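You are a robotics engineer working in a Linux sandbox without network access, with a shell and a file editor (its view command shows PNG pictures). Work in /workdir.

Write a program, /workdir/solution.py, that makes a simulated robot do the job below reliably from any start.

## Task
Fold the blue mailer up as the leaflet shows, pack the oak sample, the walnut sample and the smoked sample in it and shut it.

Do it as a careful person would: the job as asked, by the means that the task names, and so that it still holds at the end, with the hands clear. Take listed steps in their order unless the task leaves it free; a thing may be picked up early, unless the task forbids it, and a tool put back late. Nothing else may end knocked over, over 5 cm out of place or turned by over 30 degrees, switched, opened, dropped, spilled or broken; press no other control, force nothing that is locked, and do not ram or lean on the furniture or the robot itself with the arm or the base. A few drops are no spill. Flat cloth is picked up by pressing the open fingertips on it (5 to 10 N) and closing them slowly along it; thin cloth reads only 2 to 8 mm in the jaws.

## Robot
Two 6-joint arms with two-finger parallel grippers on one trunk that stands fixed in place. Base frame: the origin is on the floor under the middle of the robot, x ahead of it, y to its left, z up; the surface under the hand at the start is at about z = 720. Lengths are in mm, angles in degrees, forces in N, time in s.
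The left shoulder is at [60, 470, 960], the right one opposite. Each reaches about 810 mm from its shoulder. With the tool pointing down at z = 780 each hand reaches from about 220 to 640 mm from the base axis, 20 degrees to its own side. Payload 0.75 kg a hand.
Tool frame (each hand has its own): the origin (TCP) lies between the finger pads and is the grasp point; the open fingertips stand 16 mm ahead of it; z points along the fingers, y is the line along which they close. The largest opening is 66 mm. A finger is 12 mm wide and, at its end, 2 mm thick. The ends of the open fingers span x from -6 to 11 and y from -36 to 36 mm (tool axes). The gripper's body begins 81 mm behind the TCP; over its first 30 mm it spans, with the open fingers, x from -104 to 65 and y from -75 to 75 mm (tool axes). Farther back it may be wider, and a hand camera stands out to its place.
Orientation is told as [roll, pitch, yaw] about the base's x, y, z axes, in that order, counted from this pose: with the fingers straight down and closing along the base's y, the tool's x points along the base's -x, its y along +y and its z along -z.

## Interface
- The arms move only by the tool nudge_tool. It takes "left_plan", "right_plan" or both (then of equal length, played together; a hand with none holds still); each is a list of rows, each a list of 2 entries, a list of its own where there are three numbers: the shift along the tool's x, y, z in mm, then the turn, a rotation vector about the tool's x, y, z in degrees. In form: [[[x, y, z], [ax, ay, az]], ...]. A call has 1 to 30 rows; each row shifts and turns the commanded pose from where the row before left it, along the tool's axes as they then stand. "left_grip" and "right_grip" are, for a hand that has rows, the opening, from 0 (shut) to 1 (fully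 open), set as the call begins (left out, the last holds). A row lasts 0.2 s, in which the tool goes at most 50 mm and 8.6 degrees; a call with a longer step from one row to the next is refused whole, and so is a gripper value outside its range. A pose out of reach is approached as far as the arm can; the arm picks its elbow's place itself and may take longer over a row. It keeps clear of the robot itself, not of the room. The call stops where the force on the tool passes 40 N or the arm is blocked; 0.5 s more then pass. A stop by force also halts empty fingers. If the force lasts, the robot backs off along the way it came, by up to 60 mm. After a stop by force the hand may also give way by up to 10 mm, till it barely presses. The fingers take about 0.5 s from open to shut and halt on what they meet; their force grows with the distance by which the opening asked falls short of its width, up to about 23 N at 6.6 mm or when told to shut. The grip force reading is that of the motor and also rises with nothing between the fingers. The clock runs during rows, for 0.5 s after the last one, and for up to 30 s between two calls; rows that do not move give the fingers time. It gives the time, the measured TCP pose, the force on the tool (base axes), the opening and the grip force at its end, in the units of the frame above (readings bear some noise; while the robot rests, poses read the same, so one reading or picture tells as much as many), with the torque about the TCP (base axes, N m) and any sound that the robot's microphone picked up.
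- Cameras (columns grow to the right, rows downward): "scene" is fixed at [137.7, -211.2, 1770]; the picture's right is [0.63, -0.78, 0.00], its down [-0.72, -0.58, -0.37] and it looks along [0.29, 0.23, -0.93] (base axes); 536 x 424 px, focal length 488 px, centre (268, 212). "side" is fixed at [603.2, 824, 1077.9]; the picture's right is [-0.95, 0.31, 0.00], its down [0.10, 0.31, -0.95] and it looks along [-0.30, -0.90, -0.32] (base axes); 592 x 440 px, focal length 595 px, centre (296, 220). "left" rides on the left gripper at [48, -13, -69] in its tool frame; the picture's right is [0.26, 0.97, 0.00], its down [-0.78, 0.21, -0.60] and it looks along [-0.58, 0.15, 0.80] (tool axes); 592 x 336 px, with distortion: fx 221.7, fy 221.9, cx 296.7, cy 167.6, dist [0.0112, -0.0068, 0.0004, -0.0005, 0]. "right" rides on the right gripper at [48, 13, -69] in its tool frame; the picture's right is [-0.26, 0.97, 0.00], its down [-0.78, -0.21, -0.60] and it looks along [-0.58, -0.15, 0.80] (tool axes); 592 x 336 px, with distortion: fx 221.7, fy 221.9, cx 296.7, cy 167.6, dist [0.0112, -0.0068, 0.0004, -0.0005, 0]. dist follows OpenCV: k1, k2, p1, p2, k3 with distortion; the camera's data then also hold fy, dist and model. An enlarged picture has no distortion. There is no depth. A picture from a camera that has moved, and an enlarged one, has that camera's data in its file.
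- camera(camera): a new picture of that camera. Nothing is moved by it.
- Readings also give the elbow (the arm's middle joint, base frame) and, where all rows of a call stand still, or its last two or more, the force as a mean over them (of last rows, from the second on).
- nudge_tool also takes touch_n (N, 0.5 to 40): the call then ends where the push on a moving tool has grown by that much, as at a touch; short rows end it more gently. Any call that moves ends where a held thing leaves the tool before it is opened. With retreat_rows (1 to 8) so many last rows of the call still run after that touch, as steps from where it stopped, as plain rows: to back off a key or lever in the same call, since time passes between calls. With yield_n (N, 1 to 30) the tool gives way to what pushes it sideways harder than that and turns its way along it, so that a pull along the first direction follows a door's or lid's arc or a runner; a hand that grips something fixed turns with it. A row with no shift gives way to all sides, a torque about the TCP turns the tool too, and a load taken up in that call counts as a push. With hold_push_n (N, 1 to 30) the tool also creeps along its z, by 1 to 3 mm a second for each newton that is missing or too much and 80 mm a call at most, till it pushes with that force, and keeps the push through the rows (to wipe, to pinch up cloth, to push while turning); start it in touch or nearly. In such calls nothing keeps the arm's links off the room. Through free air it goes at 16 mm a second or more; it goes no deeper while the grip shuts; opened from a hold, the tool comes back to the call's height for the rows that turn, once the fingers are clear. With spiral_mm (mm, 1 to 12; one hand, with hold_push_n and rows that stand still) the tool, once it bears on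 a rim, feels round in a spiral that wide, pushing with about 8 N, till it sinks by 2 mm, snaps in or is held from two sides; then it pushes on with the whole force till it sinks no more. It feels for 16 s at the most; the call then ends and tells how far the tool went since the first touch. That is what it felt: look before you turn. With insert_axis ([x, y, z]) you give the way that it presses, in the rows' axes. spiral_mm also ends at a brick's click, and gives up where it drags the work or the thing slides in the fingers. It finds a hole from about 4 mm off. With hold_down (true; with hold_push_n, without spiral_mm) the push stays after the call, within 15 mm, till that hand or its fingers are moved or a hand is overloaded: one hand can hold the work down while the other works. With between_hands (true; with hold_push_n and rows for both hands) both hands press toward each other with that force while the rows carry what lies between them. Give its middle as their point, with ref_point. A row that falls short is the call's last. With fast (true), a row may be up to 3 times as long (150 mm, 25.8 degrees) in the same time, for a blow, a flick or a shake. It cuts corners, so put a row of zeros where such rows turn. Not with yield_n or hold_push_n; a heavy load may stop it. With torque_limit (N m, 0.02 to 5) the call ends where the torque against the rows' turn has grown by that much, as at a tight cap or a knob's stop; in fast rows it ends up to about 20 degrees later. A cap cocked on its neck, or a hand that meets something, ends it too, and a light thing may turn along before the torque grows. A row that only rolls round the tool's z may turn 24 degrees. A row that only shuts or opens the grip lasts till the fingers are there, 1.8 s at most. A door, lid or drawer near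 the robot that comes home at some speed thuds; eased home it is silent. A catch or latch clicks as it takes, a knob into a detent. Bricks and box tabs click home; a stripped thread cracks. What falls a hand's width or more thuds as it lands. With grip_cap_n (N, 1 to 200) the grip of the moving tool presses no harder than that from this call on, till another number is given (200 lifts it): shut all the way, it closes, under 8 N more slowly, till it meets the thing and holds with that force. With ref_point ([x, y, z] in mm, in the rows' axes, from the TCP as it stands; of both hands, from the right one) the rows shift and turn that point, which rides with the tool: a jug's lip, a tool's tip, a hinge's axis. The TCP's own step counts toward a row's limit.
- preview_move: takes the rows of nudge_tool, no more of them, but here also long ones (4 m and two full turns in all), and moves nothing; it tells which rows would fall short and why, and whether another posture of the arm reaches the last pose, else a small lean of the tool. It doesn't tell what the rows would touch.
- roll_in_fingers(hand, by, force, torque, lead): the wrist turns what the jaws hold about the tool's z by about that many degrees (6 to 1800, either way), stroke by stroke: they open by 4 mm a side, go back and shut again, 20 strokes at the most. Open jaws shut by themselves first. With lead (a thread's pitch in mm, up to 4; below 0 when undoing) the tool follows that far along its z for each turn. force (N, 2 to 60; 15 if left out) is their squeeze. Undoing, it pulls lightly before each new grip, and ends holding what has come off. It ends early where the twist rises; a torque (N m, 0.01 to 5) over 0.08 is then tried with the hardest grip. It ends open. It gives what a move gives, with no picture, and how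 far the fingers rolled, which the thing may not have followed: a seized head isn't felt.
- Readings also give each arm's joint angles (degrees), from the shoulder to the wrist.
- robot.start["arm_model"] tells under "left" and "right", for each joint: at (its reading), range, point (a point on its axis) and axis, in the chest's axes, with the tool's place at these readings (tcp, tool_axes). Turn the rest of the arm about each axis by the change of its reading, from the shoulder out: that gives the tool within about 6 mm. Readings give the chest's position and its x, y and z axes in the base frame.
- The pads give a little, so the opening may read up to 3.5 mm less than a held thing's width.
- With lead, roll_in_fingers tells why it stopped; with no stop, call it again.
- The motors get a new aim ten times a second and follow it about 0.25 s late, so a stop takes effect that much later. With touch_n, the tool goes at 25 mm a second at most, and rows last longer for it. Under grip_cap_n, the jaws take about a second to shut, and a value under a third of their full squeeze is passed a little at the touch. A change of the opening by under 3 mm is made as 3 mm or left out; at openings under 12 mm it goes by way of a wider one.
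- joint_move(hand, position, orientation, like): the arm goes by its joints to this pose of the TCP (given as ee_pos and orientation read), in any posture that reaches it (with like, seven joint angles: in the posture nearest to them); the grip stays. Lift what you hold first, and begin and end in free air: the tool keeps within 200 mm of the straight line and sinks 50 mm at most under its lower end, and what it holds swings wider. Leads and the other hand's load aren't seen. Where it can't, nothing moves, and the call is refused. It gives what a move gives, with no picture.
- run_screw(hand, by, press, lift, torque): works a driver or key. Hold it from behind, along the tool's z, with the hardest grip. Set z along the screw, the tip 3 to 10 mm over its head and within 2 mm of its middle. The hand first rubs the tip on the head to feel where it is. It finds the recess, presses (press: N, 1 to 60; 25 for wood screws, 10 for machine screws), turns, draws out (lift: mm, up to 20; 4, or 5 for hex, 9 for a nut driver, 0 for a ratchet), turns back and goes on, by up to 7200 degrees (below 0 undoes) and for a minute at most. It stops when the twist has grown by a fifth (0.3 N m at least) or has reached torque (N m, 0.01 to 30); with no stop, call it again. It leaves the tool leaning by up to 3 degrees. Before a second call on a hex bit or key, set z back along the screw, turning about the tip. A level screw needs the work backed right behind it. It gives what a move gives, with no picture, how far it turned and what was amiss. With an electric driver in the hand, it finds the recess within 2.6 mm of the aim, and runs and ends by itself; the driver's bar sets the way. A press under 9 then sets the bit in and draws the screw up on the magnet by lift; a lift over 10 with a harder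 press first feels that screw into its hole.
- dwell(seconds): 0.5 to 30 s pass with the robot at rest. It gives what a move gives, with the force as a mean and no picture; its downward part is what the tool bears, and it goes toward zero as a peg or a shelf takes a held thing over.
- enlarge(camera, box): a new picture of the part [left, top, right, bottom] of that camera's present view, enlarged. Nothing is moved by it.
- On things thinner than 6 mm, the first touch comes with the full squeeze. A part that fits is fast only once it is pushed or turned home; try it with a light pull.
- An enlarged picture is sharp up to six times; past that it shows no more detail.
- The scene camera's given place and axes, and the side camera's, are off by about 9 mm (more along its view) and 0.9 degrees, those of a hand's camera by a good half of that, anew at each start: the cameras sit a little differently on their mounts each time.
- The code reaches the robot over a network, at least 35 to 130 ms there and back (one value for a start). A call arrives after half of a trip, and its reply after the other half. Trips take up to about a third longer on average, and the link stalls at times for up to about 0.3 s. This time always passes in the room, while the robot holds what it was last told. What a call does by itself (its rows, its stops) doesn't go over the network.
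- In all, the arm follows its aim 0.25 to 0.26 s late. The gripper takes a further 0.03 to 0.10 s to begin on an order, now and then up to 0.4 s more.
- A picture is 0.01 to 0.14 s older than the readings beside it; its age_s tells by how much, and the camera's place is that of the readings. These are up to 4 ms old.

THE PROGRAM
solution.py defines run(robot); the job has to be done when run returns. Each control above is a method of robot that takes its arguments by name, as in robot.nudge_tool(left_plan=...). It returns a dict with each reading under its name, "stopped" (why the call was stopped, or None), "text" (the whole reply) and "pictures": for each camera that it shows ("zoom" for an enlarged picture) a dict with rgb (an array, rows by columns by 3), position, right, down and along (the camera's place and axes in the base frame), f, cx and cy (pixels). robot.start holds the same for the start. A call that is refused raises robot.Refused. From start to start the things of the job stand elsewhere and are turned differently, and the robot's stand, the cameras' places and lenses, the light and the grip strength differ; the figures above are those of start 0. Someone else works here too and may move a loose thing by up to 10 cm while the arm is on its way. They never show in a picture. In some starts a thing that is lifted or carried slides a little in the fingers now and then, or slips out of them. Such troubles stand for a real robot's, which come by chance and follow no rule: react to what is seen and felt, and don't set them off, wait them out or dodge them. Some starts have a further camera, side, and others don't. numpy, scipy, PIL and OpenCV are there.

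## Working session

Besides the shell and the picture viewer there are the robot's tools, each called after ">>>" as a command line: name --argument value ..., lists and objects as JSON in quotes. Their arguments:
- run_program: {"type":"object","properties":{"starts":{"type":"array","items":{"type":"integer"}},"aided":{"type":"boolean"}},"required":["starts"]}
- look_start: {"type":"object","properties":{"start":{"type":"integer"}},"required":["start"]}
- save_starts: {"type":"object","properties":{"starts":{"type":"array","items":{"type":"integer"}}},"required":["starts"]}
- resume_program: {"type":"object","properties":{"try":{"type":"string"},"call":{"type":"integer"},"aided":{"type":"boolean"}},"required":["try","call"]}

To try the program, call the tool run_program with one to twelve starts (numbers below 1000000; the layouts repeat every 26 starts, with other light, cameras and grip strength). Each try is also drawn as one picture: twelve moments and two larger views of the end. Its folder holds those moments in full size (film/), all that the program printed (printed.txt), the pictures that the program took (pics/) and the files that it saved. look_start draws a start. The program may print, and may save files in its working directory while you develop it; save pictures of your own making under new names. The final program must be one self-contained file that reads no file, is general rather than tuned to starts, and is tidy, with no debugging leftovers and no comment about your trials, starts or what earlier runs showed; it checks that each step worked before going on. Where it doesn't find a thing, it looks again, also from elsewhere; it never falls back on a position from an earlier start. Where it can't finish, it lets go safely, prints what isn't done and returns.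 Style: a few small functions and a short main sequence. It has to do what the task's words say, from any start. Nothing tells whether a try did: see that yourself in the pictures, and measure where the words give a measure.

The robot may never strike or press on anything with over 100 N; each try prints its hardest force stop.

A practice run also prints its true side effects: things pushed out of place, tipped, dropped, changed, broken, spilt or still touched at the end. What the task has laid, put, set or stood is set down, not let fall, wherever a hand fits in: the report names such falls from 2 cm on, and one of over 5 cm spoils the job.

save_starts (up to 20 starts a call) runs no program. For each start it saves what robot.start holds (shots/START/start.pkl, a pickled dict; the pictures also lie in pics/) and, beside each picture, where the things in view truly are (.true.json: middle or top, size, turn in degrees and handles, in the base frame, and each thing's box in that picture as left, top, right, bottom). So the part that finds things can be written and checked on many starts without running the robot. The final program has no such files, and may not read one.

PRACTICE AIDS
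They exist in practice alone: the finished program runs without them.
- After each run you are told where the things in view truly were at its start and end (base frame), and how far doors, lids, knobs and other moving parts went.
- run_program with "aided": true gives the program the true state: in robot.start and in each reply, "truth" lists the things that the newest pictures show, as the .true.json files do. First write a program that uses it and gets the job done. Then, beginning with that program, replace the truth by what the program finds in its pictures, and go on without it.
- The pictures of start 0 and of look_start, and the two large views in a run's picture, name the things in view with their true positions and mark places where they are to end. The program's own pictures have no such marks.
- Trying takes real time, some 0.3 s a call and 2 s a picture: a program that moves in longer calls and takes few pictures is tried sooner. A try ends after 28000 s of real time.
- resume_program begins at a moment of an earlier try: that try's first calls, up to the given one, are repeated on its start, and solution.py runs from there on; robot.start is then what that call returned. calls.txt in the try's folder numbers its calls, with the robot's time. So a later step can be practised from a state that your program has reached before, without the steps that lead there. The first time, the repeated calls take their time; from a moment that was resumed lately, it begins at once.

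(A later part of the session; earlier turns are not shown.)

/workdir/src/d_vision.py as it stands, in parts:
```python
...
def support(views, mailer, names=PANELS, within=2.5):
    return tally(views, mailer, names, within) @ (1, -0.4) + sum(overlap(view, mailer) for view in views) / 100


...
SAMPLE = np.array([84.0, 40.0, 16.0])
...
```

```bash
cd /workdir
cat > dev/sum.sh <<'EOF'
#!/bin/bash
# one line a start: retries, failed looks, prints, final truth
for d in /workdir/runs/$1_start*; do L=$d/log.txt
echo "${d##*start}: $(grep -E '^#[0-9]+ t[0-9]+ (left|right) ' $L | awk '$4!~/hold/ && $5>0 && $5+0==$5{printf "%s:%s ",$4,$5}')| F$(grep -c FAIL $L) cs$(grep -c ' close_side' $L) st$(grep -c ' stow' $L) as$(grep -c ' set_aside' $L) | $(grep PRINT $L | cut -c7-70 | tr '\n' ';') $(grep ' T(' $L | tail -1 | grep -oE 'T\([^)]*\)|lid=[0-9-]+|tf=[0-9-]+|lw=[0-9]+' | tr '\n' ' ') E$(grep 'look ok' $L | tail -1 | grep -oE ' lid=[0-9-]+')"
done
EOF
chmod +x dev/sum.sh; dev/sum.sh 057 | head -3
```

```text
37: lift_back:1 | F0 cs2 st3 as1 | The mailer is folded, packed and shut.; T(381,0,-89.0 tilt 0) lw=90 lw=90  E lid=94
39: lift_back:1 | F1 cs2 st3 as1 | The mailer is folded, packed and shut.; T(368,65,-135.0 tilt 0) lw=89 lid=91 tf=88  E lid=91
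41: lift_front:1 | F1 cs2 st3 as1 | set aside: the sample is no longer where it was;The mailer is folded, packed and shut.; T(368,73,-131.0 tilt 0) lw=93 lid=91 tf=88  E lid=93
```

>>> run_program --starts '[46,52,53,54,56,57,58,59,60,61,62,64]' --aided true

```text
start 46: the program ran to its end; ended at 1821 s after 815 calls; force stops 0; side effects: none; picture: runs/059_start46/film.png
truly, at the start (base frame, mm): blue mailer middle [312.0, -78.0, 721.0], turned -59.0 degrees; oak sample middle [429.0, 236.0, 728.0], turned 4.0 degrees; blue mailer inside top [316.0, -76.0, 723.0], turned -59.0 degrees; walnut sample middle [538.0, 156.0, 728.0], turned -46.0 degrees; smoked sample middle [535.0, -270.0, 728.0], turned -98.0 degrees; blue mailer right inner wall middle [408.0, -238.0, 721.0], turned to -0.0 degrees (shut 90.0, open 0.0); blue mailer right wall top middle [391.0, -210.0, 721.0], turned to -0.0 degrees (shut 90.0, open 0.0); blue mailer right outer wall middle [373.0, -181.0, 721.0], turned to -0.0 degrees (shut 90.0, open 0.0); blue mailer right front ear middle [298.0, -212.0, 721.0], turned to -0.0 degrees (shut 90.0, open 0.0); blue mailer right back ear middle [437.0, -130.0, 721.0], turned to 0.0 degrees (shut 90.0, open 0.0); blue mailer left back ear middle [327.0, 55.0, 721.0], turned to 0.0 degrees (shut 90.0, open 0.0); blue mailer left lid wing middle [401.0, 90.0, 721.0], turned to 0.0 degrees (shut 90.0, open 0.0); blue mailer right lid wing middle [503.0, -81.0, 721.0], turned to 0.0 degrees (shut 90.0, open 0.0); blue mailer front wall middle [242.0, -120.0, 721.0], turned to 0.0 degrees (shut 90.0, open 0.0); blue mailer back wall middle [383.0, -36.0, 721.0], turned to -0.0 degrees (shut 90.0, open 0.0); blue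 mailer left inner wall middle [217.0, 81.0, 721.0], turned to -0.0 degrees (shut 90.0, open 0.0)
truly, at the end (base frame, mm): blue mailer middle [376.0, -1.0, 721.0], turned -90.0 degrees; oak sample middle [381.0, 31.0, 731.0], turned -2.0 degrees; blue mailer inside top [380.0, -1.0, 723.0], turned -90.0 degrees; walnut sample middle [379.0, -26.0, 731.0], turned -1.0 degrees; smoked sample middle [382.0, 1.0, 747.0], turned -1.0 degrees; blue mailer left wall top middle [377.0, 84.0, 782.0], turned to 92.6 degrees (shut 90.0, open 0.0); blue mailer right wall top middle [376.0, -86.0, 783.0], turned to 81.4 degrees (shut 90.0, open 0.0); blue mailer left outer wall middle [377.0, 88.0, 752.0], turned to 89.6 degrees (shut 90.0, open 0.0); blue mailer left front ear middle [348.0, 84.0, 751.0], turned to 89.4 degrees (shut 90.0, open 0.0); blue mailer right outer wall middle [376.0, -90.0, 752.0], turned to 89.6 degrees (shut 90.0, open 0.0); blue mailer left lid wing middle [378.0, 76.0, 758.0], turned to 89.1 degrees (shut 90.0, open 0.0); blue mailer left inner wall middle [377.0, 80.0, 753.0], turned to 86.7 degrees (shut 90.0, open 0.0); blue mailer right front ear middle [347.0, -86.0, 751.0], turned to 89.4 degrees (shut 90.0, open 0.0); blue mailer right inner wall middle [376.0, -82.0, 754.0], turned to 97.8 degrees (shut 90.0, open 0.0); blue mailer left back ear middle [405.0, 84.0, 750.0], turned to 89.5 degrees (shut 90.0, open 0.0); blue mailer right lid wing middle [377.0, -78.0, 758.0], turned to 89.0 degrees (shut 90.0, open 0.0)
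truly, parts that move: blue mailer right inner wall turns from 90 (shut) to 0 (open) degrees: -0 at the start, -0 to 109.3 on the way, 97.8 at the end; blue mailer right wall top turns from 90 (shut) to 0 (open) degrees: -0 at the start, -0.2 to 98.4 on the way, 81.4 at the end; blue mailer right outer wall turns from 90 (shut) to 0 (open) degrees: -0 at the start, -0 to 90.4 on the way, 89.6 at the end; blue mailer right front ear turns from 90 (shut) to 0 (open) degrees: -0 at the start, -33.2 to 144.7 on the way, 89.4 at the end; blue mailer right back ear turns from 90 (shut) to 0 (open) degrees: 0 at the start, -34.7 to 152.4 on the way, 89.5 at the end; blue mailer left back ear turns from 90 (shut) to 0 (open) degrees: 0 at the start, -34.7 to 152.4 on the way, 89.5 at the end; blue mailer left lid wing turns from 90 (shut) to 0 (open) degrees: 0 at the start, 0 to 152.8 on the way, 89.1 at the end; blue mailer right lid wing turns from 90 (shut) to 0 (open) degrees: 0 at the start, -12.6 to 150.2 on the way, 89 at the end
The mailer is folded, packed and shut.

start 52: the program ran to its end; ended at 1747 s after 789 calls; force stops 0; side effects: none; picture: runs/059_start52/film.png
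truly, at the start (base frame, mm): blue mailer middle [249.0, 24.0, 721.0], turned -79.0 degrees; oak sample middle [539.0, 302.0, 728.0], turned 167.0 degrees; blue mailer inside top [253.0, 25.0, 723.0], turned -79.0 degrees; walnut sample middle [531.0, 206.0, 728.0], turned 27.0 degrees; smoked sample middle [434.0, -335.0, 728.0], turned -165.0 degrees; blue mailer right back ear middle [349.0, -65.0, 721.0], turned to 0.0 degrees (shut 90.0, open 0.0); blue mailer right wall top middle [279.0, -125.0, 721.0], turned to -0.0 degrees (shut 90.0, open 0.0); blue mailer right outer wall middle [273.0, -92.0, 721.0], turned to -0.0 degrees (shut 90.0, open 0.0); blue mailer right inner wall middle [286.0, -158.0, 721.0], turned to -0.0 degrees (shut 90.0, open 0.0); blue mailer left lid wing middle [389.0, 154.0, 721.0], turned to 0.0 degrees (shut 90.0, open 0.0); blue mailer right lid wing middle [428.0, -41.0, 721.0], turned to 0.0 degrees (shut 90.0, open 0.0); blue mailer back wall middle [330.0, 41.0, 721.0], turned to -0.0 degrees (shut 90.0, open 0.0); six-sided core middle [458.0, 535.0, 798.0], turned -90.0 degrees; blue mailer right front ear middle [191.0, -97.0, 721.0], turned to -0.0 degrees (shut 90.0, open 0.0); steel collar middle [373.0, 470.0, 725.0], turned 180.0 degrees; blue mailer tuck flap middle [484.0, 71.0, 721.0], turned to -0.0 degrees (shut 90.0, open 0.0)
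truly, at the end (base frame, mm): blue mailer middle [374.0, -2.0, 721.0], turned -91.0 degrees; oak sample middle [376.0, 31.0, 731.0], turned 176.0 degrees; blue mailer inside top [378.0, -2.0, 723.0], turned -91.0 degrees; walnut sample middle [374.0, -26.0, 731.0], turned 180.0 degrees; smoked sample middle [379.0, 2.0, 747.0], turned -2.0 degrees; blue mailer left wall top middle [375.0, 84.0, 782.0], turned to 94.6 degrees (shut 90.0, open 0.0); blue mailer right wall top middle [373.0, -87.0, 783.0], turned to 81.3 degrees (shut 90.0, open 0.0); blue mailer left outer wall middle [375.0, 87.0, 752.0], turned to 89.6 degrees (shut 90.0, open 0.0); blue mailer left front ear middle [346.0, 84.0, 751.0], turned to 89.4 degrees (shut 90.0, open 0.0); blue mailer left inner wall middle [375.0, 80.0, 752.0], turned to 84.7 degrees (shut 90.0, open 0.0); blue mailer left lid wing middle [377.0, 75.0, 758.0], turned to 91.7 degrees (shut 90.0, open 0.0); blue mailer right outer wall middle [373.0, -90.0, 752.0], turned to 89.6 degrees (shut 90.0, open 0.0); blue mailer left back ear middle [404.0, 83.0, 750.0], turned to 89.5 degrees (shut 90.0, open 0.0); blue mailer right front ear middle [344.0, -86.0, 751.0], turned to 89.5 degrees (shut 90.0, open 0.0); blue mailer right inner wall middle [373.0, -83.0, 754.0], turned to 97.9 degrees (shut 90.0, open 0.0); blue mailer right lid wing middle [374.0, -79.0, 758.0], turned to 89.0 degrees (shut 90.0, open 0.0)
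truly, parts that move: blue mailer right back ear turns from 90 (shut) to 0 (open) degrees: 0 at the start, -29.2 to 151.1 on the way, 89.5 at the end; blue mailer right wall top turns from 90 (shut) to 0 (open) degrees: -0 at the start, -0.2 to 98.2 on the way, 81.3 at the end; blue mailer right outer wall turns from 90 (shut) to 0 (open) degrees: -0 at the start, -0 to 90.4 on the way, 89.6 at the end; blue mailer right inner wall turns from 90 (shut) to 0 (open) degrees: -0 at the start, -0 to 111.1 on the way, 97.9 at the end; blue mailer left lid wing turns from 90 (shut) to 0 (open) degrees: 0 at the start, 0 to 157.3 on the way, 91.7 at the end; blue mailer right lid wing turns from 90 (shut) to 0 (open) degrees: 0 at the start, -15.1 to 149.4 on the way, 89 at the end; blue mailer back wall turns from 90 (shut) to 0 (open) degrees: -0 at the start, -0 to 148.7 on the way, 91.1 at the end; blue mailer right front ear turns from 90 (shut) to 0 (open) degrees: -0 at the start, -32.1 to 162.8 on the way, 89.5 at the end
The mailer is folded, packed and shut.

start 53: the program ran to its end; ended at 1777 s after 818 calls; force stops 0; side effects: none; picture: runs/059_start53/film.png
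truly, at the start (base frame, mm): blue mailer middle [321.0, -21.0, 721.0], turned -107.0 degrees; oak sample middle [636.0, 219.0, 728.0], turned 31.0 degrees; blue mailer inside top [325.0, -22.0, 723.0], turned -107.0 degrees; walnut sample middle [521.0, 218.0, 728.0], turned 79.0 degrees; smoked sample middle [570.0, -425.0, 728.0], turned 93.0 degrees; blue mailer right lid wing middle [448.0, -163.0, 721.0], turned to 0.0 degrees (shut 90.0, open 0.0); blue mailer left inner wall middle [375.0, 157.0, 721.0], turned to -0.0 degrees (shut 90.0, open 0.0); blue mailer right back ear middle [367.0, -147.0, 721.0], turned to 0.0 degrees (shut 90.0, open 0.0); blue mailer left wall top middle [365.0, 126.0, 721.0], turned to -0.0 degrees (shut 90.0, open 0.0); blue mailer left outer wall middle [355.0, 93.0, 721.0], turned to -0.0 degrees (shut 90.0, open 0.0); blue mailer left back ear middle [429.0, 59.0, 721.0], turned to 0.0 degrees (shut 90.0, open 0.0); blue mailer right inner wall middle [268.0, -199.0, 721.0], turned to -0.0 degrees (shut 90.0, open 0.0); blue mailer right wall top middle [277.0, -167.0, 721.0], turned to -0.0 degrees (shut 90.0, open 0.0); blue mailer left front ear middle [275.0, 105.0, 721.0], turned to -0.0 degrees (shut 90.0, open 0.0); blue mailer right outer wall middle [287.0, -135.0, 721.0], turned to -0.0 degrees (shut 90.0, open 0.0); blue mailer lid middle [477.0, -68.0, 721.0], turned to -0.0 degrees (shut 90.0, open 0.0)
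truly, at the end (base frame, mm): blue mailer middle [378.0, -4.0, 721.0], turned -89.0 degrees; oak sample middle [379.0, 28.0, 731.0], turned 0.0 degrees; blue mailer inside top [382.0, -3.0, 723.0], turned -89.0 degrees; walnut sample middle [381.0, -30.0, 731.0], turned 1.0 degrees; smoked sample middle [378.0, -3.0, 747.0], turned -179.0 degrees; brass wing nut middle [348.0, 368.0, 730.0], turned -20.0 degrees; blue mailer left wall top middle [377.0, 82.0, 782.0], turned to 94.8 degrees (shut 90.0, open 0.0); blue mailer right wall top middle [379.0, -89.0, 783.0], turned to 82.3 degrees (shut 90.0, open 0.0); steel collar middle [423.0, 370.0, 725.0], turned 180.0 degrees; blue mailer left outer wall middle [377.0, 85.0, 752.0], turned to 89.6 degrees (shut 90.0, open 0.0); blue mailer left front ear middle [348.0, 81.0, 751.0], turned to 89.4 degrees (shut 90.0, open 0.0); blue mailer right outer wall middle [379.0, -92.0, 752.0], turned to 89.6 degrees (shut 90.0, open 0.0); blue mailer right front ear middle [350.0, -89.0, 751.0], turned to 89.4 degrees (shut 90.0, open 0.0); blue mailer left inner wall middle [377.0, 78.0, 752.0], turned to 84.5 degrees (shut 90.0, open 0.0); blue mailer left lid wing middle [378.0, 72.0, 758.0], turned to 93.7 degrees (shut 90.0, open 0.0); blue mailer left back ear middle [405.0, 82.0, 750.0], turned to 89.5 degrees (shut 90.0, open 0.0)
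truly, parts that move: blue mailer right lid wing turns from 90 (shut) to 0 (open) degrees: 0 at the start, -16.8 to 153.7 on the way, 89.4 at the end; blue mailer left inner wall turns from 90 (shut) to 0 (open) degrees: -0 at the start, -0 to 109.1 on the way, 84.5 at the end; blue mailer right back ear turns from 90 (shut) to 0 (open) degrees: 0 at the start, -38.7 to 148.8 on the way, 89.5 at the end; blue mailer left wall top turns from 90 (shut) to 0 (open) degrees: -0 at the start, -0.8 to 98.2 on the way, 94.8 at the end; blue mailer left outer wall turns from 90 (shut) to 0 (open) degrees: -0 at the start, -0.7 to 90.4 on the way, 89.6 at the end; blue mailer left back ear turns from 90 (shut) to 0 (open) degrees: 0 at the start, -38.7 to 150.3 on the way, 89.5 at the end; blue mailer right inner wall turns from 90 (shut) to 0 (open) degrees: -0 at the start, -0 to 109.4 on the way, 97 at the end; blue mailer right wall top turns from 90 (shut) to 0 (open) degrees: -0 at the start, -0.2 to 99.2 on the way, 82.3 at the end
stow: the sample is not in the fingers
The mailer is folded, packed and shut.

start 54: the program ran to its end; ended at 1748 s after 792 calls; force stops 0; side effects: none; picture: runs/059_start54/film.png
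truly, at the start (base frame, mm): blue mailer middle [345.0, 123.0, 721.0], turned -123.0 degrees; oak sample middle [430.0, 424.0, 728.0], turned -101.0 degrees; blue mailer inside top [349.0, 121.0, 723.0], turned -123.0 degrees; walnut sample middle [552.0, 236.0, 728.0], turned -84.0 degrees; smoked sample middle [510.0, -160.0, 728.0], turned 179.0 degrees; blue mailer right back ear middle [355.0, -11.0, 721.0], turned to 0.0 degrees (shut 90.0, open 0.0); blue mailer right outer wall middle [281.0, 23.0, 721.0], turned to -0.0 degrees (shut 90.0, open 0.0); blue mailer right lid wing middle [429.0, -48.0, 721.0], turned to 0.0 degrees (shut 90.0, open 0.0); blue mailer right wall top middle [263.0, -6.0, 721.0], turned to -0.0 degrees (shut 90.0, open 0.0); blue mailer back wall middle [414.0, 79.0, 721.0], turned to -0.0 degrees (shut 90.0, open 0.0); blue mailer right inner wall middle [245.0, -33.0, 721.0], turned to -0.0 degrees (shut 90.0, open 0.0); blue mailer lid middle [482.0, 36.0, 721.0], turned to -0.0 degrees (shut 90.0, open 0.0); blue mailer right front ear middle [219.0, 76.0, 721.0], turned to -0.0 degrees (shut 90.0, open 0.0); blue mailer left inner wall middle [445.0, 280.0, 721.0], turned to -0.0 degrees (shut 90.0, open 0.0); blue mailer left wall top middle [428.0, 252.0, 721.0], turned to -0.0 degrees (shut 90.0, open 0.0); blue mailer left front ear middle [335.0, 257.0, 721.0], turned to -0.0 degrees (shut 90.0, open 0.0)
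truly, at the end (base frame, mm): blue mailer middle [372.0, -3.0, 721.0], turned -88.0 degrees; oak sample middle [373.0, 25.0, 731.0], turned 178.0 degrees; blue mailer inside top [376.0, -3.0, 723.0], turned -88.0 degrees; walnut sample middle [373.0, -30.0, 731.0], turned 2.0 degrees; smoked sample middle [374.0, -2.0, 747.0], turned -179.0 degrees; blue mailer right wall top middle [374.0, -88.0, 783.0], turned to 80.7 degrees (shut 90.0, open 0.0); blue mailer left wall top middle [369.0, 82.0, 782.0], turned to 94.9 degrees (shut 90.0, open 0.0); blue mailer right outer wall middle [374.0, -91.0, 752.0], turned to 89.6 degrees (shut 90.0, open 0.0); blue mailer left outer wall middle [369.0, 86.0, 752.0], turned to 89.6 degrees (shut 90.0, open 0.0); blue mailer right front ear middle [345.0, -89.0, 751.0], turned to 89.4 degrees (shut 90.0, open 0.0); blue mailer right inner wall middle [374.0, -84.0, 754.0], turned to 98.5 degrees (shut 90.0, open 0.0); blue mailer left front ear middle [340.0, 82.0, 751.0], turned to 89.4 degrees (shut 90.0, open 0.0); blue mailer right lid wing middle [375.0, -80.0, 758.0], turned to 89.0 degrees (shut 90.0, open 0.0); blue mailer left lid wing middle [371.0, 75.0, 758.0], turned to 89.0 degrees (shut 90.0, open 0.0); blue mailer left inner wall middle [369.0, 79.0, 752.0], turned to 84.4 degrees (shut 90.0, open 0.0); blue mailer right back ear middle [403.0, -87.0, 750.0], turned to 89.5 degrees (shut 90.0, open 0.0)
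truly, parts that move: blue mailer right back ear turns from 90 (shut) to 0 (open) degrees: 0 at the start, -30.8 to 151.7 on the way, 89.5 at the end; blue mailer right outer wall turns from 90 (shut) to 0 (open) degrees: -0 at the start, -0 to 90.4 on the way, 89.6 at the end; blue mailer right lid wing turns from 90 (shut) to 0 (open) degrees: 0 at the start, -12.6 to 150.8 on the way, 89 at the end; blue mailer right wall top turns from 90 (shut) to 0 (open) degrees: -0 at the start, -0.2 to 98.9 on the way, 80.7 at the end; blue mailer back wall turns from 90 (shut) to 0 (open) degrees: -0 at the start, -0 to 149 on the way, 91.1 at the end; blue mailer right inner wall turns from 90 (shut) to 0 (open) degrees: -0 at the start, -0 to 112.2 on the way, 98.5 at the end; blue mailer lid turns from 90 (shut) to 0 (open) degrees: -0 at the start, -4 to 91.5 on the way, 91.5 at the end; blue mailer right front ear turns from 90 (shut) to 0 (open) degrees: -0 at the start, -28.3 to 147 on the way, 89.4 at the end
The mailer is folded, packed and shut.

start 56: the program ran to its end; ended at 1961 s after 885 calls; force stops 0; side effects: none; picture: runs/059_start56/film.png
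truly, at the start (base frame, mm): blue mailer middle [311.0, -6.0, 721.0], turned -100.0 degrees; oak sample middle [375.0, 255.0, 728.0], turned 140.0 degrees; blue mailer inside top [315.0, -6.0, 723.0], turned -100.0 degrees; walnut sample middle [494.0, 227.0, 728.0], turned 91.0 degrees; smoked sample middle [617.0, -228.0, 728.0], turned -7.0 degrees; blue mailer left inner wall middle [344.0, 177.0, 721.0], turned to -0.0 degrees (shut 90.0, open 0.0); blue mailer left wall top middle [338.0, 145.0, 721.0], turned to -0.0 degrees (shut 90.0, open 0.0); six-sided core middle [458.0, 485.0, 798.0], turned -90.0 degrees; steel collar middle [373.0, 420.0, 725.0], turned 180.0 degrees; blue mailer left outer wall middle [332.0, 111.0, 721.0], turned to -0.0 degrees (shut 90.0, open 0.0); blue mailer left back ear middle [409.0, 86.0, 721.0], turned to 0.0 degrees (shut 90.0, open 0.0); brass wing nut middle [298.0, 418.0, 730.0], turned -20.0 degrees; blue mailer left lid wing middle [489.0, 63.0, 721.0], turned to 0.0 degrees (shut 90.0, open 0.0); blue mailer left front ear middle [251.0, 114.0, 721.0], turned to -0.0 degrees (shut 90.0, open 0.0); peg block middle [458.0, 485.0, 740.0], turned -90.0 degrees; end disc middle [373.0, 490.0, 726.0], turned -180.0 degrees
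truly, at the end (base frame, mm): blue mailer middle [310.0, 171.0, 721.0], turned -154.0 degrees; oak sample middle [327.0, 184.0, 731.0], turned -66.0 degrees; blue mailer inside top [312.0, 168.0, 723.0], turned -154.0 degrees; walnut sample middle [280.0, 162.0, 731.0], turned -63.0 degrees; smoked sample middle [299.0, 171.0, 747.0], turned -64.0 degrees; blue mailer left wall top middle [387.0, 209.0, 782.0], turned to 94.9 degrees (shut 90.0, open 0.0); blue mailer lid middle [310.0, 171.0, 780.0], turned to 91.4 degrees (shut 90.0, open 0.0); blue mailer left front ear middle [374.0, 235.0, 751.0], turned to 89.4 degrees (shut 90.0, open 0.0); blue mailer left lid wing middle [380.0, 204.0, 758.0], turned to 89.7 degrees (shut 90.0, open 0.0); blue mailer left inner wall middle [383.0, 207.0, 752.0], turned to 84.4 degrees (shut 90.0, open 0.0); blue mailer left outer wall middle [390.0, 210.0, 752.0], turned to 89.6 degrees (shut 90.0, open 0.0); blue mailer front wall middle [287.0, 218.0, 752.0], turned to 89.3 degrees (shut 90.0, open 0.0); blue mailer tuck flap middle [289.0, 215.0, 751.0], turned to 88.2 degrees (shut 90.0, open 0.0); blue mailer left back ear middle [399.0, 183.0, 750.0], turned to 89.5 degrees (shut 90.0, open 0.0); blue mailer back wall middle [333.0, 126.0, 752.0], turned to 91.0 degrees (shut 90.0, open 0.0); blue mailer right wall top middle [234.0, 134.0, 783.0], turned to 81.4 degrees (shut 90.0, open 0.0)
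truly, parts that move: blue mailer left inner wall turns from 90 (shut) to 0 (open) degrees: -0 at the start, -0 to 109.5 on the way, 84.4 at the end; blue mailer left wall top turns from 90 (shut) to 0 (open) degrees: -0 at the start, -0.8 to 98.5 on the way, 94.9 at the end; blue mailer left outer wall turns from 90 (shut) to 0 (open) degrees: -0 at the start, -0.5 to 90.4 on the way, 89.6 at the end; blue mailer left back ear turns from 90 (shut) to 0 (open) degrees: 0 at the start, -34.1 to 151.7 on the way, 89.5 at the end; blue mailer left lid wing turns from 90 (shut) to 0 (open) degrees: 0 at the start, 0 to 154 on the way, 89.7 at the end; blue mailer left front ear turns from 90 (shut) to 0 (open) degrees: -0 at the start, -39.5 to 154.6 on the way, 89.4 at the end; blue mailer right inner wall turns from 90 (shut) to 0 (open) degrees: -0 at the start, -0 to 109.4 on the way, 98.1 at the end; blue mailer right wall top turns from 90 (shut) to 0 (open) degrees: -0 at the start, -0.3 to 98.3 on the way, 81.4 at the end
tuck in: stopped in row 1 (right hand): the held thing left the tool; the commanded pose is now the measured one
Stopped, because the mailer cannot be made out. Not done: shutting the lid

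start 57: the program ran to its end; ended at 1940 s after 866 calls; force stops 0; side effects: none; picture: runs/059_start57/film.png
truly, at the start (base frame, mm): blue mailer middle [320.0, -88.0, 721.0], turned -113.0 degrees; oak sample middle [417.0, 249.0, 728.0], turned -126.0 degrees; blue mailer inside top [323.0, -89.0, 723.0], turned -113.0 degrees; walnut sample middle [523.0, 43.0, 728.0], turned 32.0 degrees; smoked sample middle [481.0, -346.0, 728.0], turned -169.0 degrees; blue mailer left wall top middle [379.0, 53.0, 721.0], turned to -0.0 degrees (shut 90.0, open 0.0); blue mailer left inner wall middle [392.0, 83.0, 721.0], turned to -0.0 degrees (shut 90.0, open 0.0); blue mailer left outer wall middle [366.0, 22.0, 721.0], turned to -0.0 degrees (shut 90.0, open 0.0); blue mailer left front ear middle [288.0, 43.0, 721.0], turned to -0.0 degrees (shut 90.0, open 0.0); blue mailer left back ear middle [436.0, -20.0, 721.0], turned to 0.0 degrees (shut 90.0, open 0.0); blue mailer right back ear middle [352.0, -218.0, 721.0], turned to 0.0 degrees (shut 90.0, open 0.0); blue mailer right lid wing middle [431.0, -243.0, 721.0], turned to 0.0 degrees (shut 90.0, open 0.0); blue mailer back wall middle [395.0, -120.0, 721.0], turned to -0.0 degrees (shut 90.0, open 0.0); blue mailer front wall middle [244.0, -56.0, 721.0], turned to 0.0 degrees (shut 90.0, open 0.0); blue mailer right outer wall middle [273.0, -197.0, 721.0], turned to -0.0 degrees (shut 90.0, open 0.0); blue mailer right wall top middle [260.0, -228.0, 721.0], turned to -0.0 degrees (shut 90.0, open 0.0)
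truly, at the end (base frame, mm): blue mailer middle [370.0, 1.0, 721.0], turned -92.0 degrees; oak sample middle [376.0, 36.0, 731.0], turned 174.0 degrees; blue mailer inside top [374.0, 1.0, 723.0], turned -92.0 degrees; walnut sample middle [372.0, -22.0, 731.0], turned -1.0 degrees; smoked sample middle [372.0, 2.0, 747.0], turned -2.0 degrees; steel collar middle [373.0, 370.0, 725.0], turned 180.0 degrees; blue mailer left wall top middle [372.0, 86.0, 782.0], turned to 92.9 degrees (shut 90.0, open 0.0); blue mailer right wall top middle [368.0, -84.0, 783.0], turned to 85.3 degrees (shut 90.0, open 0.0); brass wing nut middle [298.0, 368.0, 730.0], turned -20.0 degrees; blue mailer right outer wall middle [367.0, -88.0, 752.0], turned to 89.6 degrees (shut 90.0, open 0.0); blue mailer left outer wall middle [373.0, 89.0, 752.0], turned to 89.6 degrees (shut 90.0, open 0.0); blue mailer left front ear middle [343.0, 87.0, 751.0], turned to 89.5 degrees (shut 90.0, open 0.0); six-sided core middle [458.0, 435.0, 798.0], turned -90.0 degrees; blue mailer right front ear middle [338.0, -83.0, 751.0], turned to 89.4 degrees (shut 90.0, open 0.0); blue mailer right inner wall middle [368.0, -81.0, 753.0], turned to 94.0 degrees (shut 90.0, open 0.0); blue mailer left lid wing middle [374.0, 78.0, 758.0], turned to 89.3 degrees (shut 90.0, open 0.0)
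truly, parts that move: blue mailer left wall top turns from 90 (shut) to 0 (open) degrees: -0 at the start, -0.8 to 98.1 on the way, 92.9 at the end; blue mailer left inner wall turns from 90 (shut) to 0 (open) degrees: -0 at the start, -0 to 108 on the way, 86.4 at the end; blue mailer left outer wall turns from 90 (shut) to 0 (open) degrees: -0 at the start, -0.4 to 90.4 on the way, 89.6 at the end; blue mailer left front ear turns from 90 (shut) to 0 (open) degrees: -0 at the start, -33 to 161.5 on the way, 89.5 at the end; blue mailer left back ear turns from 90 (shut) to 0 (open) degrees: 0 at the start, -46.2 to 150.8 on the way, 89.5 at the end; blue mailer right back ear turns from 90 (shut) to 0 (open) degrees: 0 at the start, -46.2 to 149.8 on the way, 89.5 at the end; blue mailer right lid wing turns from 90 (shut) to 0 (open) degrees: 0 at the start, -15.7 to 155.8 on the way, 92.3 at the end; blue mailer back wall turns from 90 (shut) to 0 (open) degrees: -0 at the start, -0 to 153.1 on the way, 91.1 at the end
set aside: the sample is not in the fingers
The mailer is folded, packed and shut.

start 58: the program ran to its end; ended at 1787 s after 793 calls; force stops 0; side effects: none; picture: runs/059_start58/film.png
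truly, at the start (base frame, mm): blue mailer middle [304.0, 100.0, 721.0], turned -110.0 degrees; oak sample middle [397.0, 398.0, 728.0], turned 156.0 degrees; blue mailer inside top [308.0, 99.0, 723.0], turned -110.0 degrees; walnut sample middle [555.0, 302.0, 728.0], turned 113.0 degrees; smoked sample middle [386.0, -193.0, 728.0], turned -63.0 degrees; blue mailer right back ear middle [344.0, -28.0, 721.0], turned to 0.0 degrees (shut 90.0, open 0.0); blue mailer right lid wing middle [424.0, -48.0, 721.0], turned to 0.0 degrees (shut 90.0, open 0.0); blue mailer right outer wall middle [264.0, -12.0, 721.0], turned to -0.0 degrees (shut 90.0, open 0.0); blue mailer right wall top middle [253.0, -43.0, 721.0], turned to -0.0 degrees (shut 90.0, open 0.0); blue mailer back wall middle [382.0, 73.0, 721.0], turned to -0.0 degrees (shut 90.0, open 0.0); blue mailer right inner wall middle [242.0, -74.0, 721.0], turned to -0.0 degrees (shut 90.0, open 0.0); blue mailer lid middle [457.0, 46.0, 721.0], turned to -0.0 degrees (shut 90.0, open 0.0); blue mailer right front ear middle [192.0, 26.0, 721.0], turned to -0.0 degrees (shut 90.0, open 0.0); blue mailer tuck flap middle [529.0, 20.0, 721.0], turned to -0.0 degrees (shut 90.0, open 0.0); blue mailer left inner wall middle [367.0, 275.0, 721.0], turned to -0.0 degrees (shut 90.0, open 0.0); blue mailer left wall top middle [356.0, 244.0, 721.0], turned to -0.0 degrees (shut 90.0, open 0.0)
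truly, at the end (base frame, mm): blue mailer middle [380.0, 1.0, 721.0], turned -89.0 degrees; oak sample middle [384.0, 33.0, 731.0], turned -2.0 degrees; blue mailer inside top [384.0, 1.0, 723.0], turned -89.0 degrees; walnut sample middle [383.0, -26.0, 731.0], turned 1.0 degrees; smoked sample middle [382.0, 2.0, 747.0], turned -1.0 degrees; blue mailer left wall top middle [379.0, 86.0, 782.0], turned to 94.7 degrees (shut 90.0, open 0.0); blue mailer right wall top middle [381.0, -84.0, 783.0], turned to 81.1 degrees (shut 90.0, open 0.0); blue mailer left outer wall middle [379.0, 90.0, 752.0], turned to 89.6 degrees (shut 90.0, open 0.0); blue mailer left front ear middle [350.0, 86.0, 751.0], turned to 89.4 degrees (shut 90.0, open 0.0); blue mailer left lid wing middle [381.0, 79.0, 758.0], turned to 89.0 degrees (shut 90.0, open 0.0); blue mailer left inner wall middle [380.0, 83.0, 752.0], turned to 84.6 degrees (shut 90.0, open 0.0); blue mailer right outer wall middle [381.0, -87.0, 752.0], turned to 89.6 degrees (shut 90.0, open 0.0); blue mailer left back ear middle [408.0, 87.0, 750.0], turned to 89.5 degrees (shut 90.0, open 0.0); blue mailer right front ear middle [352.0, -84.0, 751.0], turned to 89.4 degrees (shut 90.0, open 0.0); blue mailer right inner wall middle [381.0, -80.0, 754.0], turned to 98.1 degrees (shut 90.0, open 0.0); blue mailer right lid wing middle [382.0, -76.0, 758.0], turned to 89.0 degrees (shut 90.0, open 0.0)
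truly, parts that move: blue mailer right back ear turns from 90 (shut) to 0 (open) degrees: 0 at the start, -44.8 to 147 on the way, 89.5 at the end; blue mailer right lid wing turns from 90 (shut) to 0 (open) degrees: 0 at the start, -14.7 to 149.4 on the way, 89 at the end; blue mailer right outer wall turns from 90 (shut) to 0 (open) degrees: -0 at the start, -0 to 90.4 on the way, 89.6 at the end; blue mailer right wall top turns from 90 (shut) to 0 (open) degrees: -0 at the start, -0.2 to 98.4 on the way, 81.1 at the end; blue mailer back wall turns from 90 (shut) to 0 (open) degrees: -0 at the start, -0 to 152.6 on the way, 91.1 at the end; blue mailer right inner wall turns from 90 (shut) to 0 (open) degrees: -0 at the start, -0 to 110 on the way, 98.1 at the end; blue mailer lid turns from 90 (shut) to 0 (open) degrees: -0 at the start, -4 to 91.5 on the way, 91.4 at the end; blue mailer right front ear turns from 90 (shut) to 0 (open) degrees: -0 at the start, -33 to 143.7 on the way, 89.4 at the end
The mailer is folded, packed and shut.

start 59: the program ran to its end; ended at 1702 s after 778 calls; force stops 0; side effects: none; picture: runs/059_start59/film.png
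truly, at the start (base frame, mm): blue mailer middle [350.0, -101.0, 721.0], turned -97.0 degrees; oak sample middle [438.0, 324.0, 728.0], turned -170.0 degrees; blue mailer inside top [354.0, -102.0, 723.0], turned -97.0 degrees; walnut sample middle [485.0, 185.0, 728.0], turned -5.0 degrees; smoked sample middle [451.0, -335.0, 728.0], turned 119.0 degrees; blue mailer right outer wall middle [335.0, -219.0, 721.0], turned to -0.0 degrees (shut 90.0, open 0.0); blue mailer right back ear middle [417.0, -218.0, 721.0], turned to 0.0 degrees (shut 90.0, open 0.0); blue mailer right wall top middle [331.0, -253.0, 721.0], turned to -0.0 degrees (shut 90.0, open 0.0); blue mailer right inner wall middle [327.0, -286.0, 721.0], turned to -0.0 degrees (shut 90.0, open 0.0); blue mailer right front ear middle [257.0, -198.0, 721.0], turned to -0.0 degrees (shut 90.0, open 0.0); blue mailer back wall middle [432.0, -112.0, 721.0], turned to -0.0 degrees (shut 90.0, open 0.0); blue mailer right lid wing middle [499.0, -220.0, 721.0], turned to 0.0 degrees (shut 90.0, open 0.0); blue mailer front wall middle [269.0, -91.0, 721.0], turned to 0.0 degrees (shut 90.0, open 0.0); blue mailer lid middle [511.0, -122.0, 721.0], turned to -0.0 degrees (shut 90.0, open 0.0); blue mailer left inner wall middle [374.0, 83.0, 721.0], turned to -0.0 degrees (shut 90.0, open 0.0); blue mailer left wall top middle [369.0, 50.0, 721.0], turned to -0.0 degrees (shut 90.0, open 0.0)
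truly, at the end (base frame, mm): blue mailer middle [380.0, -3.0, 721.0], turned -90.0 degrees; oak sample middle [383.0, 30.0, 731.0], turned 173.0 degrees; blue mailer inside top [384.0, -3.0, 723.0], turned -90.0 degrees; walnut sample middle [384.0, -27.0, 731.0], turned 1.0 degrees; smoked sample middle [385.0, -3.0, 747.0], turned -180.0 degrees; blue mailer left wall top middle [380.0, 82.0, 782.0], turned to 94.9 degrees (shut 90.0, open 0.0); blue mailer right wall top middle [380.0, -88.0, 783.0], turned to 80.7 degrees (shut 90.0, open 0.0); blue mailer left outer wall middle [379.0, 86.0, 752.0], turned to 89.6 degrees (shut 90.0, open 0.0); blue mailer left front ear middle [350.0, 82.0, 751.0], turned to 89.5 degrees (shut 90.0, open 0.0); blue mailer right outer wall middle [380.0, -91.0, 752.0], turned to 89.6 degrees (shut 90.0, open 0.0); blue mailer left inner wall middle [380.0, 79.0, 752.0], turned to 84.9 degrees (shut 90.0, open 0.0); blue mailer left lid wing middle [381.0, 74.0, 758.0], turned to 90.2 degrees (shut 90.0, open 0.0); blue mailer right front ear middle [351.0, -88.0, 751.0], turned to 89.4 degrees (shut 90.0, open 0.0); blue mailer left back ear middle [408.0, 82.0, 750.0], turned to 89.5 degrees (shut 90.0, open 0.0); blue mailer right inner wall middle [380.0, -84.0, 754.0], turned to 98.5 degrees (shut 90.0, open 0.0); blue mailer right lid wing middle [382.0, -80.0, 758.0], turned to 89.0 degrees (shut 90.0, open 0.0)
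truly, parts that move: blue mailer right outer wall turns from 90 (shut) to 0 (open) degrees: -0 at the start, -0 to 90.4 on the way, 89.6 at the end; blue mailer right back ear turns from 90 (shut) to 0 (open) degrees: 0 at the start, -31.6 to 149.4 on the way, 89.5 at the end; blue mailer right wall top turns from 90 (shut) to 0 (open) degrees: -0 at the start, -0.2 to 98.5 on the way, 80.7 at the end; blue mailer right inner wall turns from 90 (shut) to 0 (open) degrees: -0 at the start, -0 to 109.2 on the way, 98.5 at the end; blue mailer right front ear turns from 90 (shut) to 0 (open) degrees: -0 at the start, -31.4 to 143.6 on the way, 89.4 at the end; blue mailer back wall turns from 90 (shut) to 0 (open) degrees: -0 at the start, -0 to 149.3 on the way, 91.1 at the end; blue mailer right lid wing turns from 90 (shut) to 0 (open) degrees: 0 at the start, -14.2 to 148.4 on the way, 89 at the end; blue mailer front wall turns from 90 (shut) to 0 (open) degrees: 0 at the start, 0 to 149.6 on the way, 89.3 at the end
The mailer is folded, packed and shut.

start 60: the program ran to its end; ended at 1756 s after 810 calls; force stops 0; side effects: none; picture: runs/059_start60/film.png
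truly, at the start (base frame, mm): blue mailer middle [281.0, -6.0, 721.0], turned -110.0 degrees; oak sample middle [526.0, 168.0, 728.0], turned -92.0 degrees; blue mailer inside top [285.0, -8.0, 723.0], turned -110.0 degrees; walnut sample middle [441.0, 312.0, 728.0], turned -146.0 degrees; smoked sample middle [446.0, -270.0, 728.0], turned -91.0 degrees; blue mailer right back ear middle [320.0, -135.0, 721.0], turned to 0.0 degrees (shut 90.0, open 0.0); blue mailer back wall middle [358.0, -35.0, 721.0], turned to -0.0 degrees (shut 90.0, open 0.0); blue mailer right lid wing middle [400.0, -155.0, 721.0], turned to 0.0 degrees (shut 90.0, open 0.0); blue mailer right outer wall middle [240.0, -118.0, 721.0], turned to -0.0 degrees (shut 90.0, open 0.0); blue mailer lid middle [434.0, -62.0, 721.0], turned to -0.0 degrees (shut 90.0, open 0.0); blue mailer right wall top middle [229.0, -150.0, 721.0], turned to -0.0 degrees (shut 90.0, open 0.0); blue mailer right inner wall middle [217.0, -181.0, 721.0], turned to -0.0 degrees (shut 90.0, open 0.0); blue mailer right front ear middle [168.0, -80.0, 721.0], turned to -0.0 degrees (shut 90.0, open 0.0); blue mailer tuck flap middle [506.0, -88.0, 721.0], turned to -0.0 degrees (shut 90.0, open 0.0); blue mailer left inner wall middle [344.0, 168.0, 721.0], turned to -0.0 degrees (shut 90.0, open 0.0); blue mailer left back ear middle [393.0, 67.0, 721.0], turned to 0.0 degrees (shut 90.0, open 0.0)
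truly, at the end (base frame, mm): blue mailer middle [381.0, 2.0, 721.0], turned -85.0 degrees; oak sample middle [379.0, 26.0, 731.0], turned 4.0 degrees; blue mailer inside top [385.0, 2.0, 723.0], turned -85.0 degrees; walnut sample middle [388.0, -26.0, 731.0], turned -175.0 degrees; smoked sample middle [385.0, 1.0, 747.0], turned 5.0 degrees; blue mailer left wall top middle [373.0, 87.0, 782.0], turned to 94.9 degrees (shut 90.0, open 0.0); blue mailer right wall top middle [388.0, -83.0, 783.0], turned to 81.0 degrees (shut 90.0, open 0.0); blue mailer left outer wall middle [373.0, 90.0, 752.0], turned to 89.6 degrees (shut 90.0, open 0.0); blue mailer left front ear middle [344.0, 84.0, 751.0], turned to 89.4 degrees (shut 90.0, open 0.0); blue mailer left lid wing middle [375.0, 79.0, 758.0], turned to 89.9 degrees (shut 90.0, open 0.0); blue mailer left inner wall middle [374.0, 83.0, 752.0], turned to 84.4 degrees (shut 90.0, open 0.0); blue mailer left back ear middle [401.0, 89.0, 750.0], turned to 89.5 degrees (shut 90.0, open 0.0); blue mailer right front ear middle [359.0, -86.0, 751.0], turned to 89.4 degrees (shut 90.0, open 0.0); blue mailer right outer wall middle [389.0, -86.0, 752.0], turned to 89.6 degrees (shut 90.0, open 0.0); blue mailer right inner wall middle [388.0, -79.0, 754.0], turned to 98.2 degrees (shut 90.0, open 0.0); blue mailer right lid wing middle [389.0, -75.0, 758.0], turned to 89.1 degrees (shut 90.0, open 0.0)
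truly, parts that move: blue mailer right back ear turns from 90 (shut) to 0 (open) degrees: 0 at the start, -28.8 to 150.8 on the way, 89.5 at the end; blue mailer back wall turns from 90 (shut) to 0 (open) degrees: -0 at the start, -0 to 148.6 on the way, 91.1 at the end; blue mailer right lid wing turns from 90 (shut) to 0 (open) degrees: 0 at the start, -15.3 to 153.1 on the way, 89.1 at the end; blue mailer right outer wall turns from 90 (shut) to 0 (open) degrees: -0 at the start, -0 to 90.4 on the way, 89.6 at the end; blue mailer lid turns from 90 (shut) to 0 (open) degrees: -0 at the start, -4.1 to 91.5 on the way, 91.4 at the end; blue mailer right wall top turns from 90 (shut) to 0 (open) degrees: -0 at the start, -0.2 to 98.5 on the way, 81 at the end; blue mailer right inner wall turns from 90 (shut) to 0 (open) degrees: -0 at the start, -0 to 109.8 on the way, 98.2 at the end; blue mailer right front ear turns from 90 (shut) to 0 (open) degrees: -0 at the start, -35.4 to 147.9 on the way, 89.4 at the end
The mailer is folded, packed and shut.

start 61: the program ran to its end; ended at 2013 s after 918 calls; force stops 0; side effects: none; picture: runs/059_start61/film.png
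truly, at the start (base frame, mm): blue mailer middle [311.0, -34.0, 721.0], turned -52.0 degrees; oak sample middle [463.0, 248.0, 728.0], turned 57.0 degrees; blue mailer inside top [314.0, -32.0, 723.0], turned -52.0 degrees; walnut sample middle [466.0, 408.0, 728.0], turned 25.0 degrees; smoked sample middle [553.0, -261.0, 728.0], turned 124.0 degrees; blue mailer left back ear middle [309.0, 100.0, 721.0], turned to 0.0 degrees (shut 90.0, open 0.0); blue mailer left lid wing middle [379.0, 144.0, 721.0], turned to 0.0 degrees (shut 90.0, open 0.0); blue mailer right outer wall middle [384.0, -129.0, 721.0], turned to -0.0 degrees (shut 90.0, open 0.0); blue mailer right front ear middle [313.0, -168.0, 721.0], turned to -0.0 degrees (shut 90.0, open 0.0); blue mailer right wall top middle [404.0, -155.0, 721.0], turned to -0.0 degrees (shut 90.0, open 0.0); blue mailer left wall top middle [218.0, 87.0, 721.0], turned to -0.0 degrees (shut 90.0, open 0.0); blue mailer left outer wall middle [239.0, 60.0, 721.0], turned to -0.0 degrees (shut 90.0, open 0.0); blue mailer front wall middle [246.0, -84.0, 721.0], turned to 0.0 degrees (shut 90.0, open 0.0); blue mailer left inner wall middle [198.0, 113.0, 721.0], turned to -0.0 degrees (shut 90.0, open 0.0); blue mailer right inner wall middle [424.0, -182.0, 721.0], turned to -0.0 degrees (shut 90.0, open 0.0); blue mailer right back ear middle [440.0, -70.0, 721.0], turned to 0.0 degrees (shut 90.0, open 0.0)
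truly, at the end (base frame, mm): blue mailer middle [308.0, 165.0, 721.0], turned -154.0 degrees; oak sample middle [325.0, 177.0, 731.0], turned -65.0 degrees; blue mailer inside top [310.0, 161.0, 723.0], turned -154.0 degrees; walnut sample middle [278.0, 155.0, 731.0], turned -64.0 degrees; smoked sample middle [305.0, 163.0, 747.0], turned 116.0 degrees; blue mailer left wall top middle [384.0, 202.0, 782.0], turned to 94.9 degrees (shut 90.0, open 0.0); blue mailer left front ear middle [371.0, 228.0, 751.0], turned to 89.4 degrees (shut 90.0, open 0.0); blue mailer left lid wing middle [377.0, 197.0, 759.0], turned to 91.4 degrees (shut 90.0, open 0.0); blue mailer lid middle [308.0, 164.0, 781.0], turned to 90.7 degrees (shut 90.0, open 0.0); blue mailer left inner wall middle [381.0, 201.0, 752.0], turned to 84.5 degrees (shut 90.0, open 0.0); blue mailer left outer wall middle [387.0, 204.0, 752.0], turned to 89.6 degrees (shut 90.0, open 0.0); blue mailer tuck flap middle [286.0, 208.0, 753.0], turned to 88.9 degrees (shut 90.0, open 0.0); blue mailer front wall middle [285.0, 211.0, 752.0], turned to 89.4 degrees (shut 90.0, open 0.0); blue mailer left back ear middle [397.0, 177.0, 750.0], turned to 89.5 degrees (shut 90.0, open 0.0); blue mailer back wall middle [331.0, 119.0, 752.0], turned to 90.9 degrees (shut 90.0, open 0.0); blue mailer right wall top middle [232.0, 127.0, 783.0], turned to 81.5 degrees (shut 90.0, open 0.0)
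truly, parts that move: blue mailer left back ear turns from 90 (shut) to 0 (open) degrees: 0 at the start, -26.3 to 154.9 on the way, 89.5 at the end; blue mailer left lid wing turns from 90 (shut) to 0 (open) degrees: 0 at the start, 0 to 156.7 on the way, 91.4 at the end; blue mailer right outer wall turns from 90 (shut) to 0 (open) degrees: -0 at the start, -0 to 90.4 on the way, 89.6 at the end; blue mailer right front ear turns from 90 (shut) to 0 (open) degrees: -0 at the start, -27.8 to 149.3 on the way, 89.4 at the end; blue mailer right wall top turns from 90 (shut) to 0 (open) degrees: -0 at the start, -0.1 to 98.5 on the way, 81.5 at the end; blue mailer left wall top turns from 90 (shut) to 0 (open) degrees: -0 at the start, -0.7 to 94.9 on the way, 94.9 at the end; blue mailer left outer wall turns from 90 (shut) to 0 (open) degrees: -0 at the start, -0.6 to 90.4 on the way, 89.6 at the end; blue mailer front wall turns from 90 (shut) to 0 (open) degrees: 0 at the start, 0 to 148.6 on the way, 89.4 at the end
Stopped, because the mailer cannot be made out. Not done: shutting the lid

start 62: the program ran to its end; ended at 1872 s after 853 calls; force stops 0; side effects: none; picture: runs/059_start62/film.png
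truly, at the start (base frame, mm): blue mailer middle [310.0, 129.0, 721.0], turned -94.0 degrees; oak sample middle [543.0, 409.0, 728.0], turned 69.0 degrees; blue mailer inside top [314.0, 129.0, 723.0], turned -94.0 degrees; walnut sample middle [563.0, 271.0, 728.0], turned 120.0 degrees; smoked sample middle [517.0, -205.0, 728.0], turned 41.0 degrees; blue mailer right inner wall middle [298.0, -56.0, 721.0], turned to -0.0 degrees (shut 90.0, open 0.0); blue mailer right wall top middle [300.0, -23.0, 721.0], turned to -0.0 degrees (shut 90.0, open 0.0); blue mailer right outer wall middle [303.0, 11.0, 721.0], turned to -0.0 degrees (shut 90.0, open 0.0); blue mailer right front ear middle [223.0, 28.0, 721.0], turned to -0.0 degrees (shut 90.0, open 0.0); blue mailer right back ear middle [384.0, 17.0, 721.0], turned to 0.0 degrees (shut 90.0, open 0.0); blue mailer front wall middle [229.0, 135.0, 721.0], turned to 0.0 degrees (shut 90.0, open 0.0); blue mailer right lid wing middle [466.0, 20.0, 721.0], turned to 0.0 degrees (shut 90.0, open 0.0); blue mailer back wall middle [392.0, 124.0, 721.0], turned to -0.0 degrees (shut 90.0, open 0.0); six-sided core middle [508.0, 535.0, 798.0], turned -90.0 degrees; brass wing nut middle [348.0, 468.0, 730.0], turned -20.0 degrees; blue mailer left inner wall middle [323.0, 315.0, 721.0], turned to -0.0 degrees (shut 90.0, open 0.0)
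truly, at the end (base frame, mm): blue mailer middle [304.0, 165.0, 721.0], turned -154.0 degrees; oak sample middle [322.0, 178.0, 731.0], turned -69.0 degrees; blue mailer inside top [306.0, 162.0, 723.0], turned -154.0 degrees; walnut sample middle [279.0, 157.0, 731.0], turned 115.0 degrees; smoked sample middle [304.0, 164.0, 747.0], turned -61.0 degrees; blue mailer left wall top middle [381.0, 202.0, 782.0], turned to 94.9 degrees (shut 90.0, open 0.0); blue mailer left front ear middle [368.0, 228.0, 751.0], turned to 89.4 degrees (shut 90.0, open 0.0); blue mailer lid middle [304.0, 165.0, 780.0], turned to 91.5 degrees (shut 90.0, open 0.0); blue mailer left lid wing middle [373.0, 197.0, 758.0], turned to 92.5 degrees (shut 90.0, open 0.0); blue mailer left inner wall middle [377.0, 200.0, 752.0], turned to 84.4 degrees (shut 90.0, open 0.0); blue mailer left outer wall middle [384.0, 203.0, 752.0], turned to 89.6 degrees (shut 90.0, open 0.0); blue mailer front wall middle [281.0, 212.0, 752.0], turned to 89.4 degrees (shut 90.0, open 0.0); blue mailer tuck flap middle [283.0, 209.0, 751.0], turned to 88.1 degrees (shut 90.0, open 0.0); blue mailer left back ear middle [393.0, 176.0, 750.0], turned to 89.5 degrees (shut 90.0, open 0.0); blue mailer back wall middle [326.0, 119.0, 752.0], turned to 91.0 degrees (shut 90.0, open 0.0); blue mailer right wall top middle [227.0, 129.0, 783.0], turned to 82.7 degrees (shut 90.0, open 0.0)
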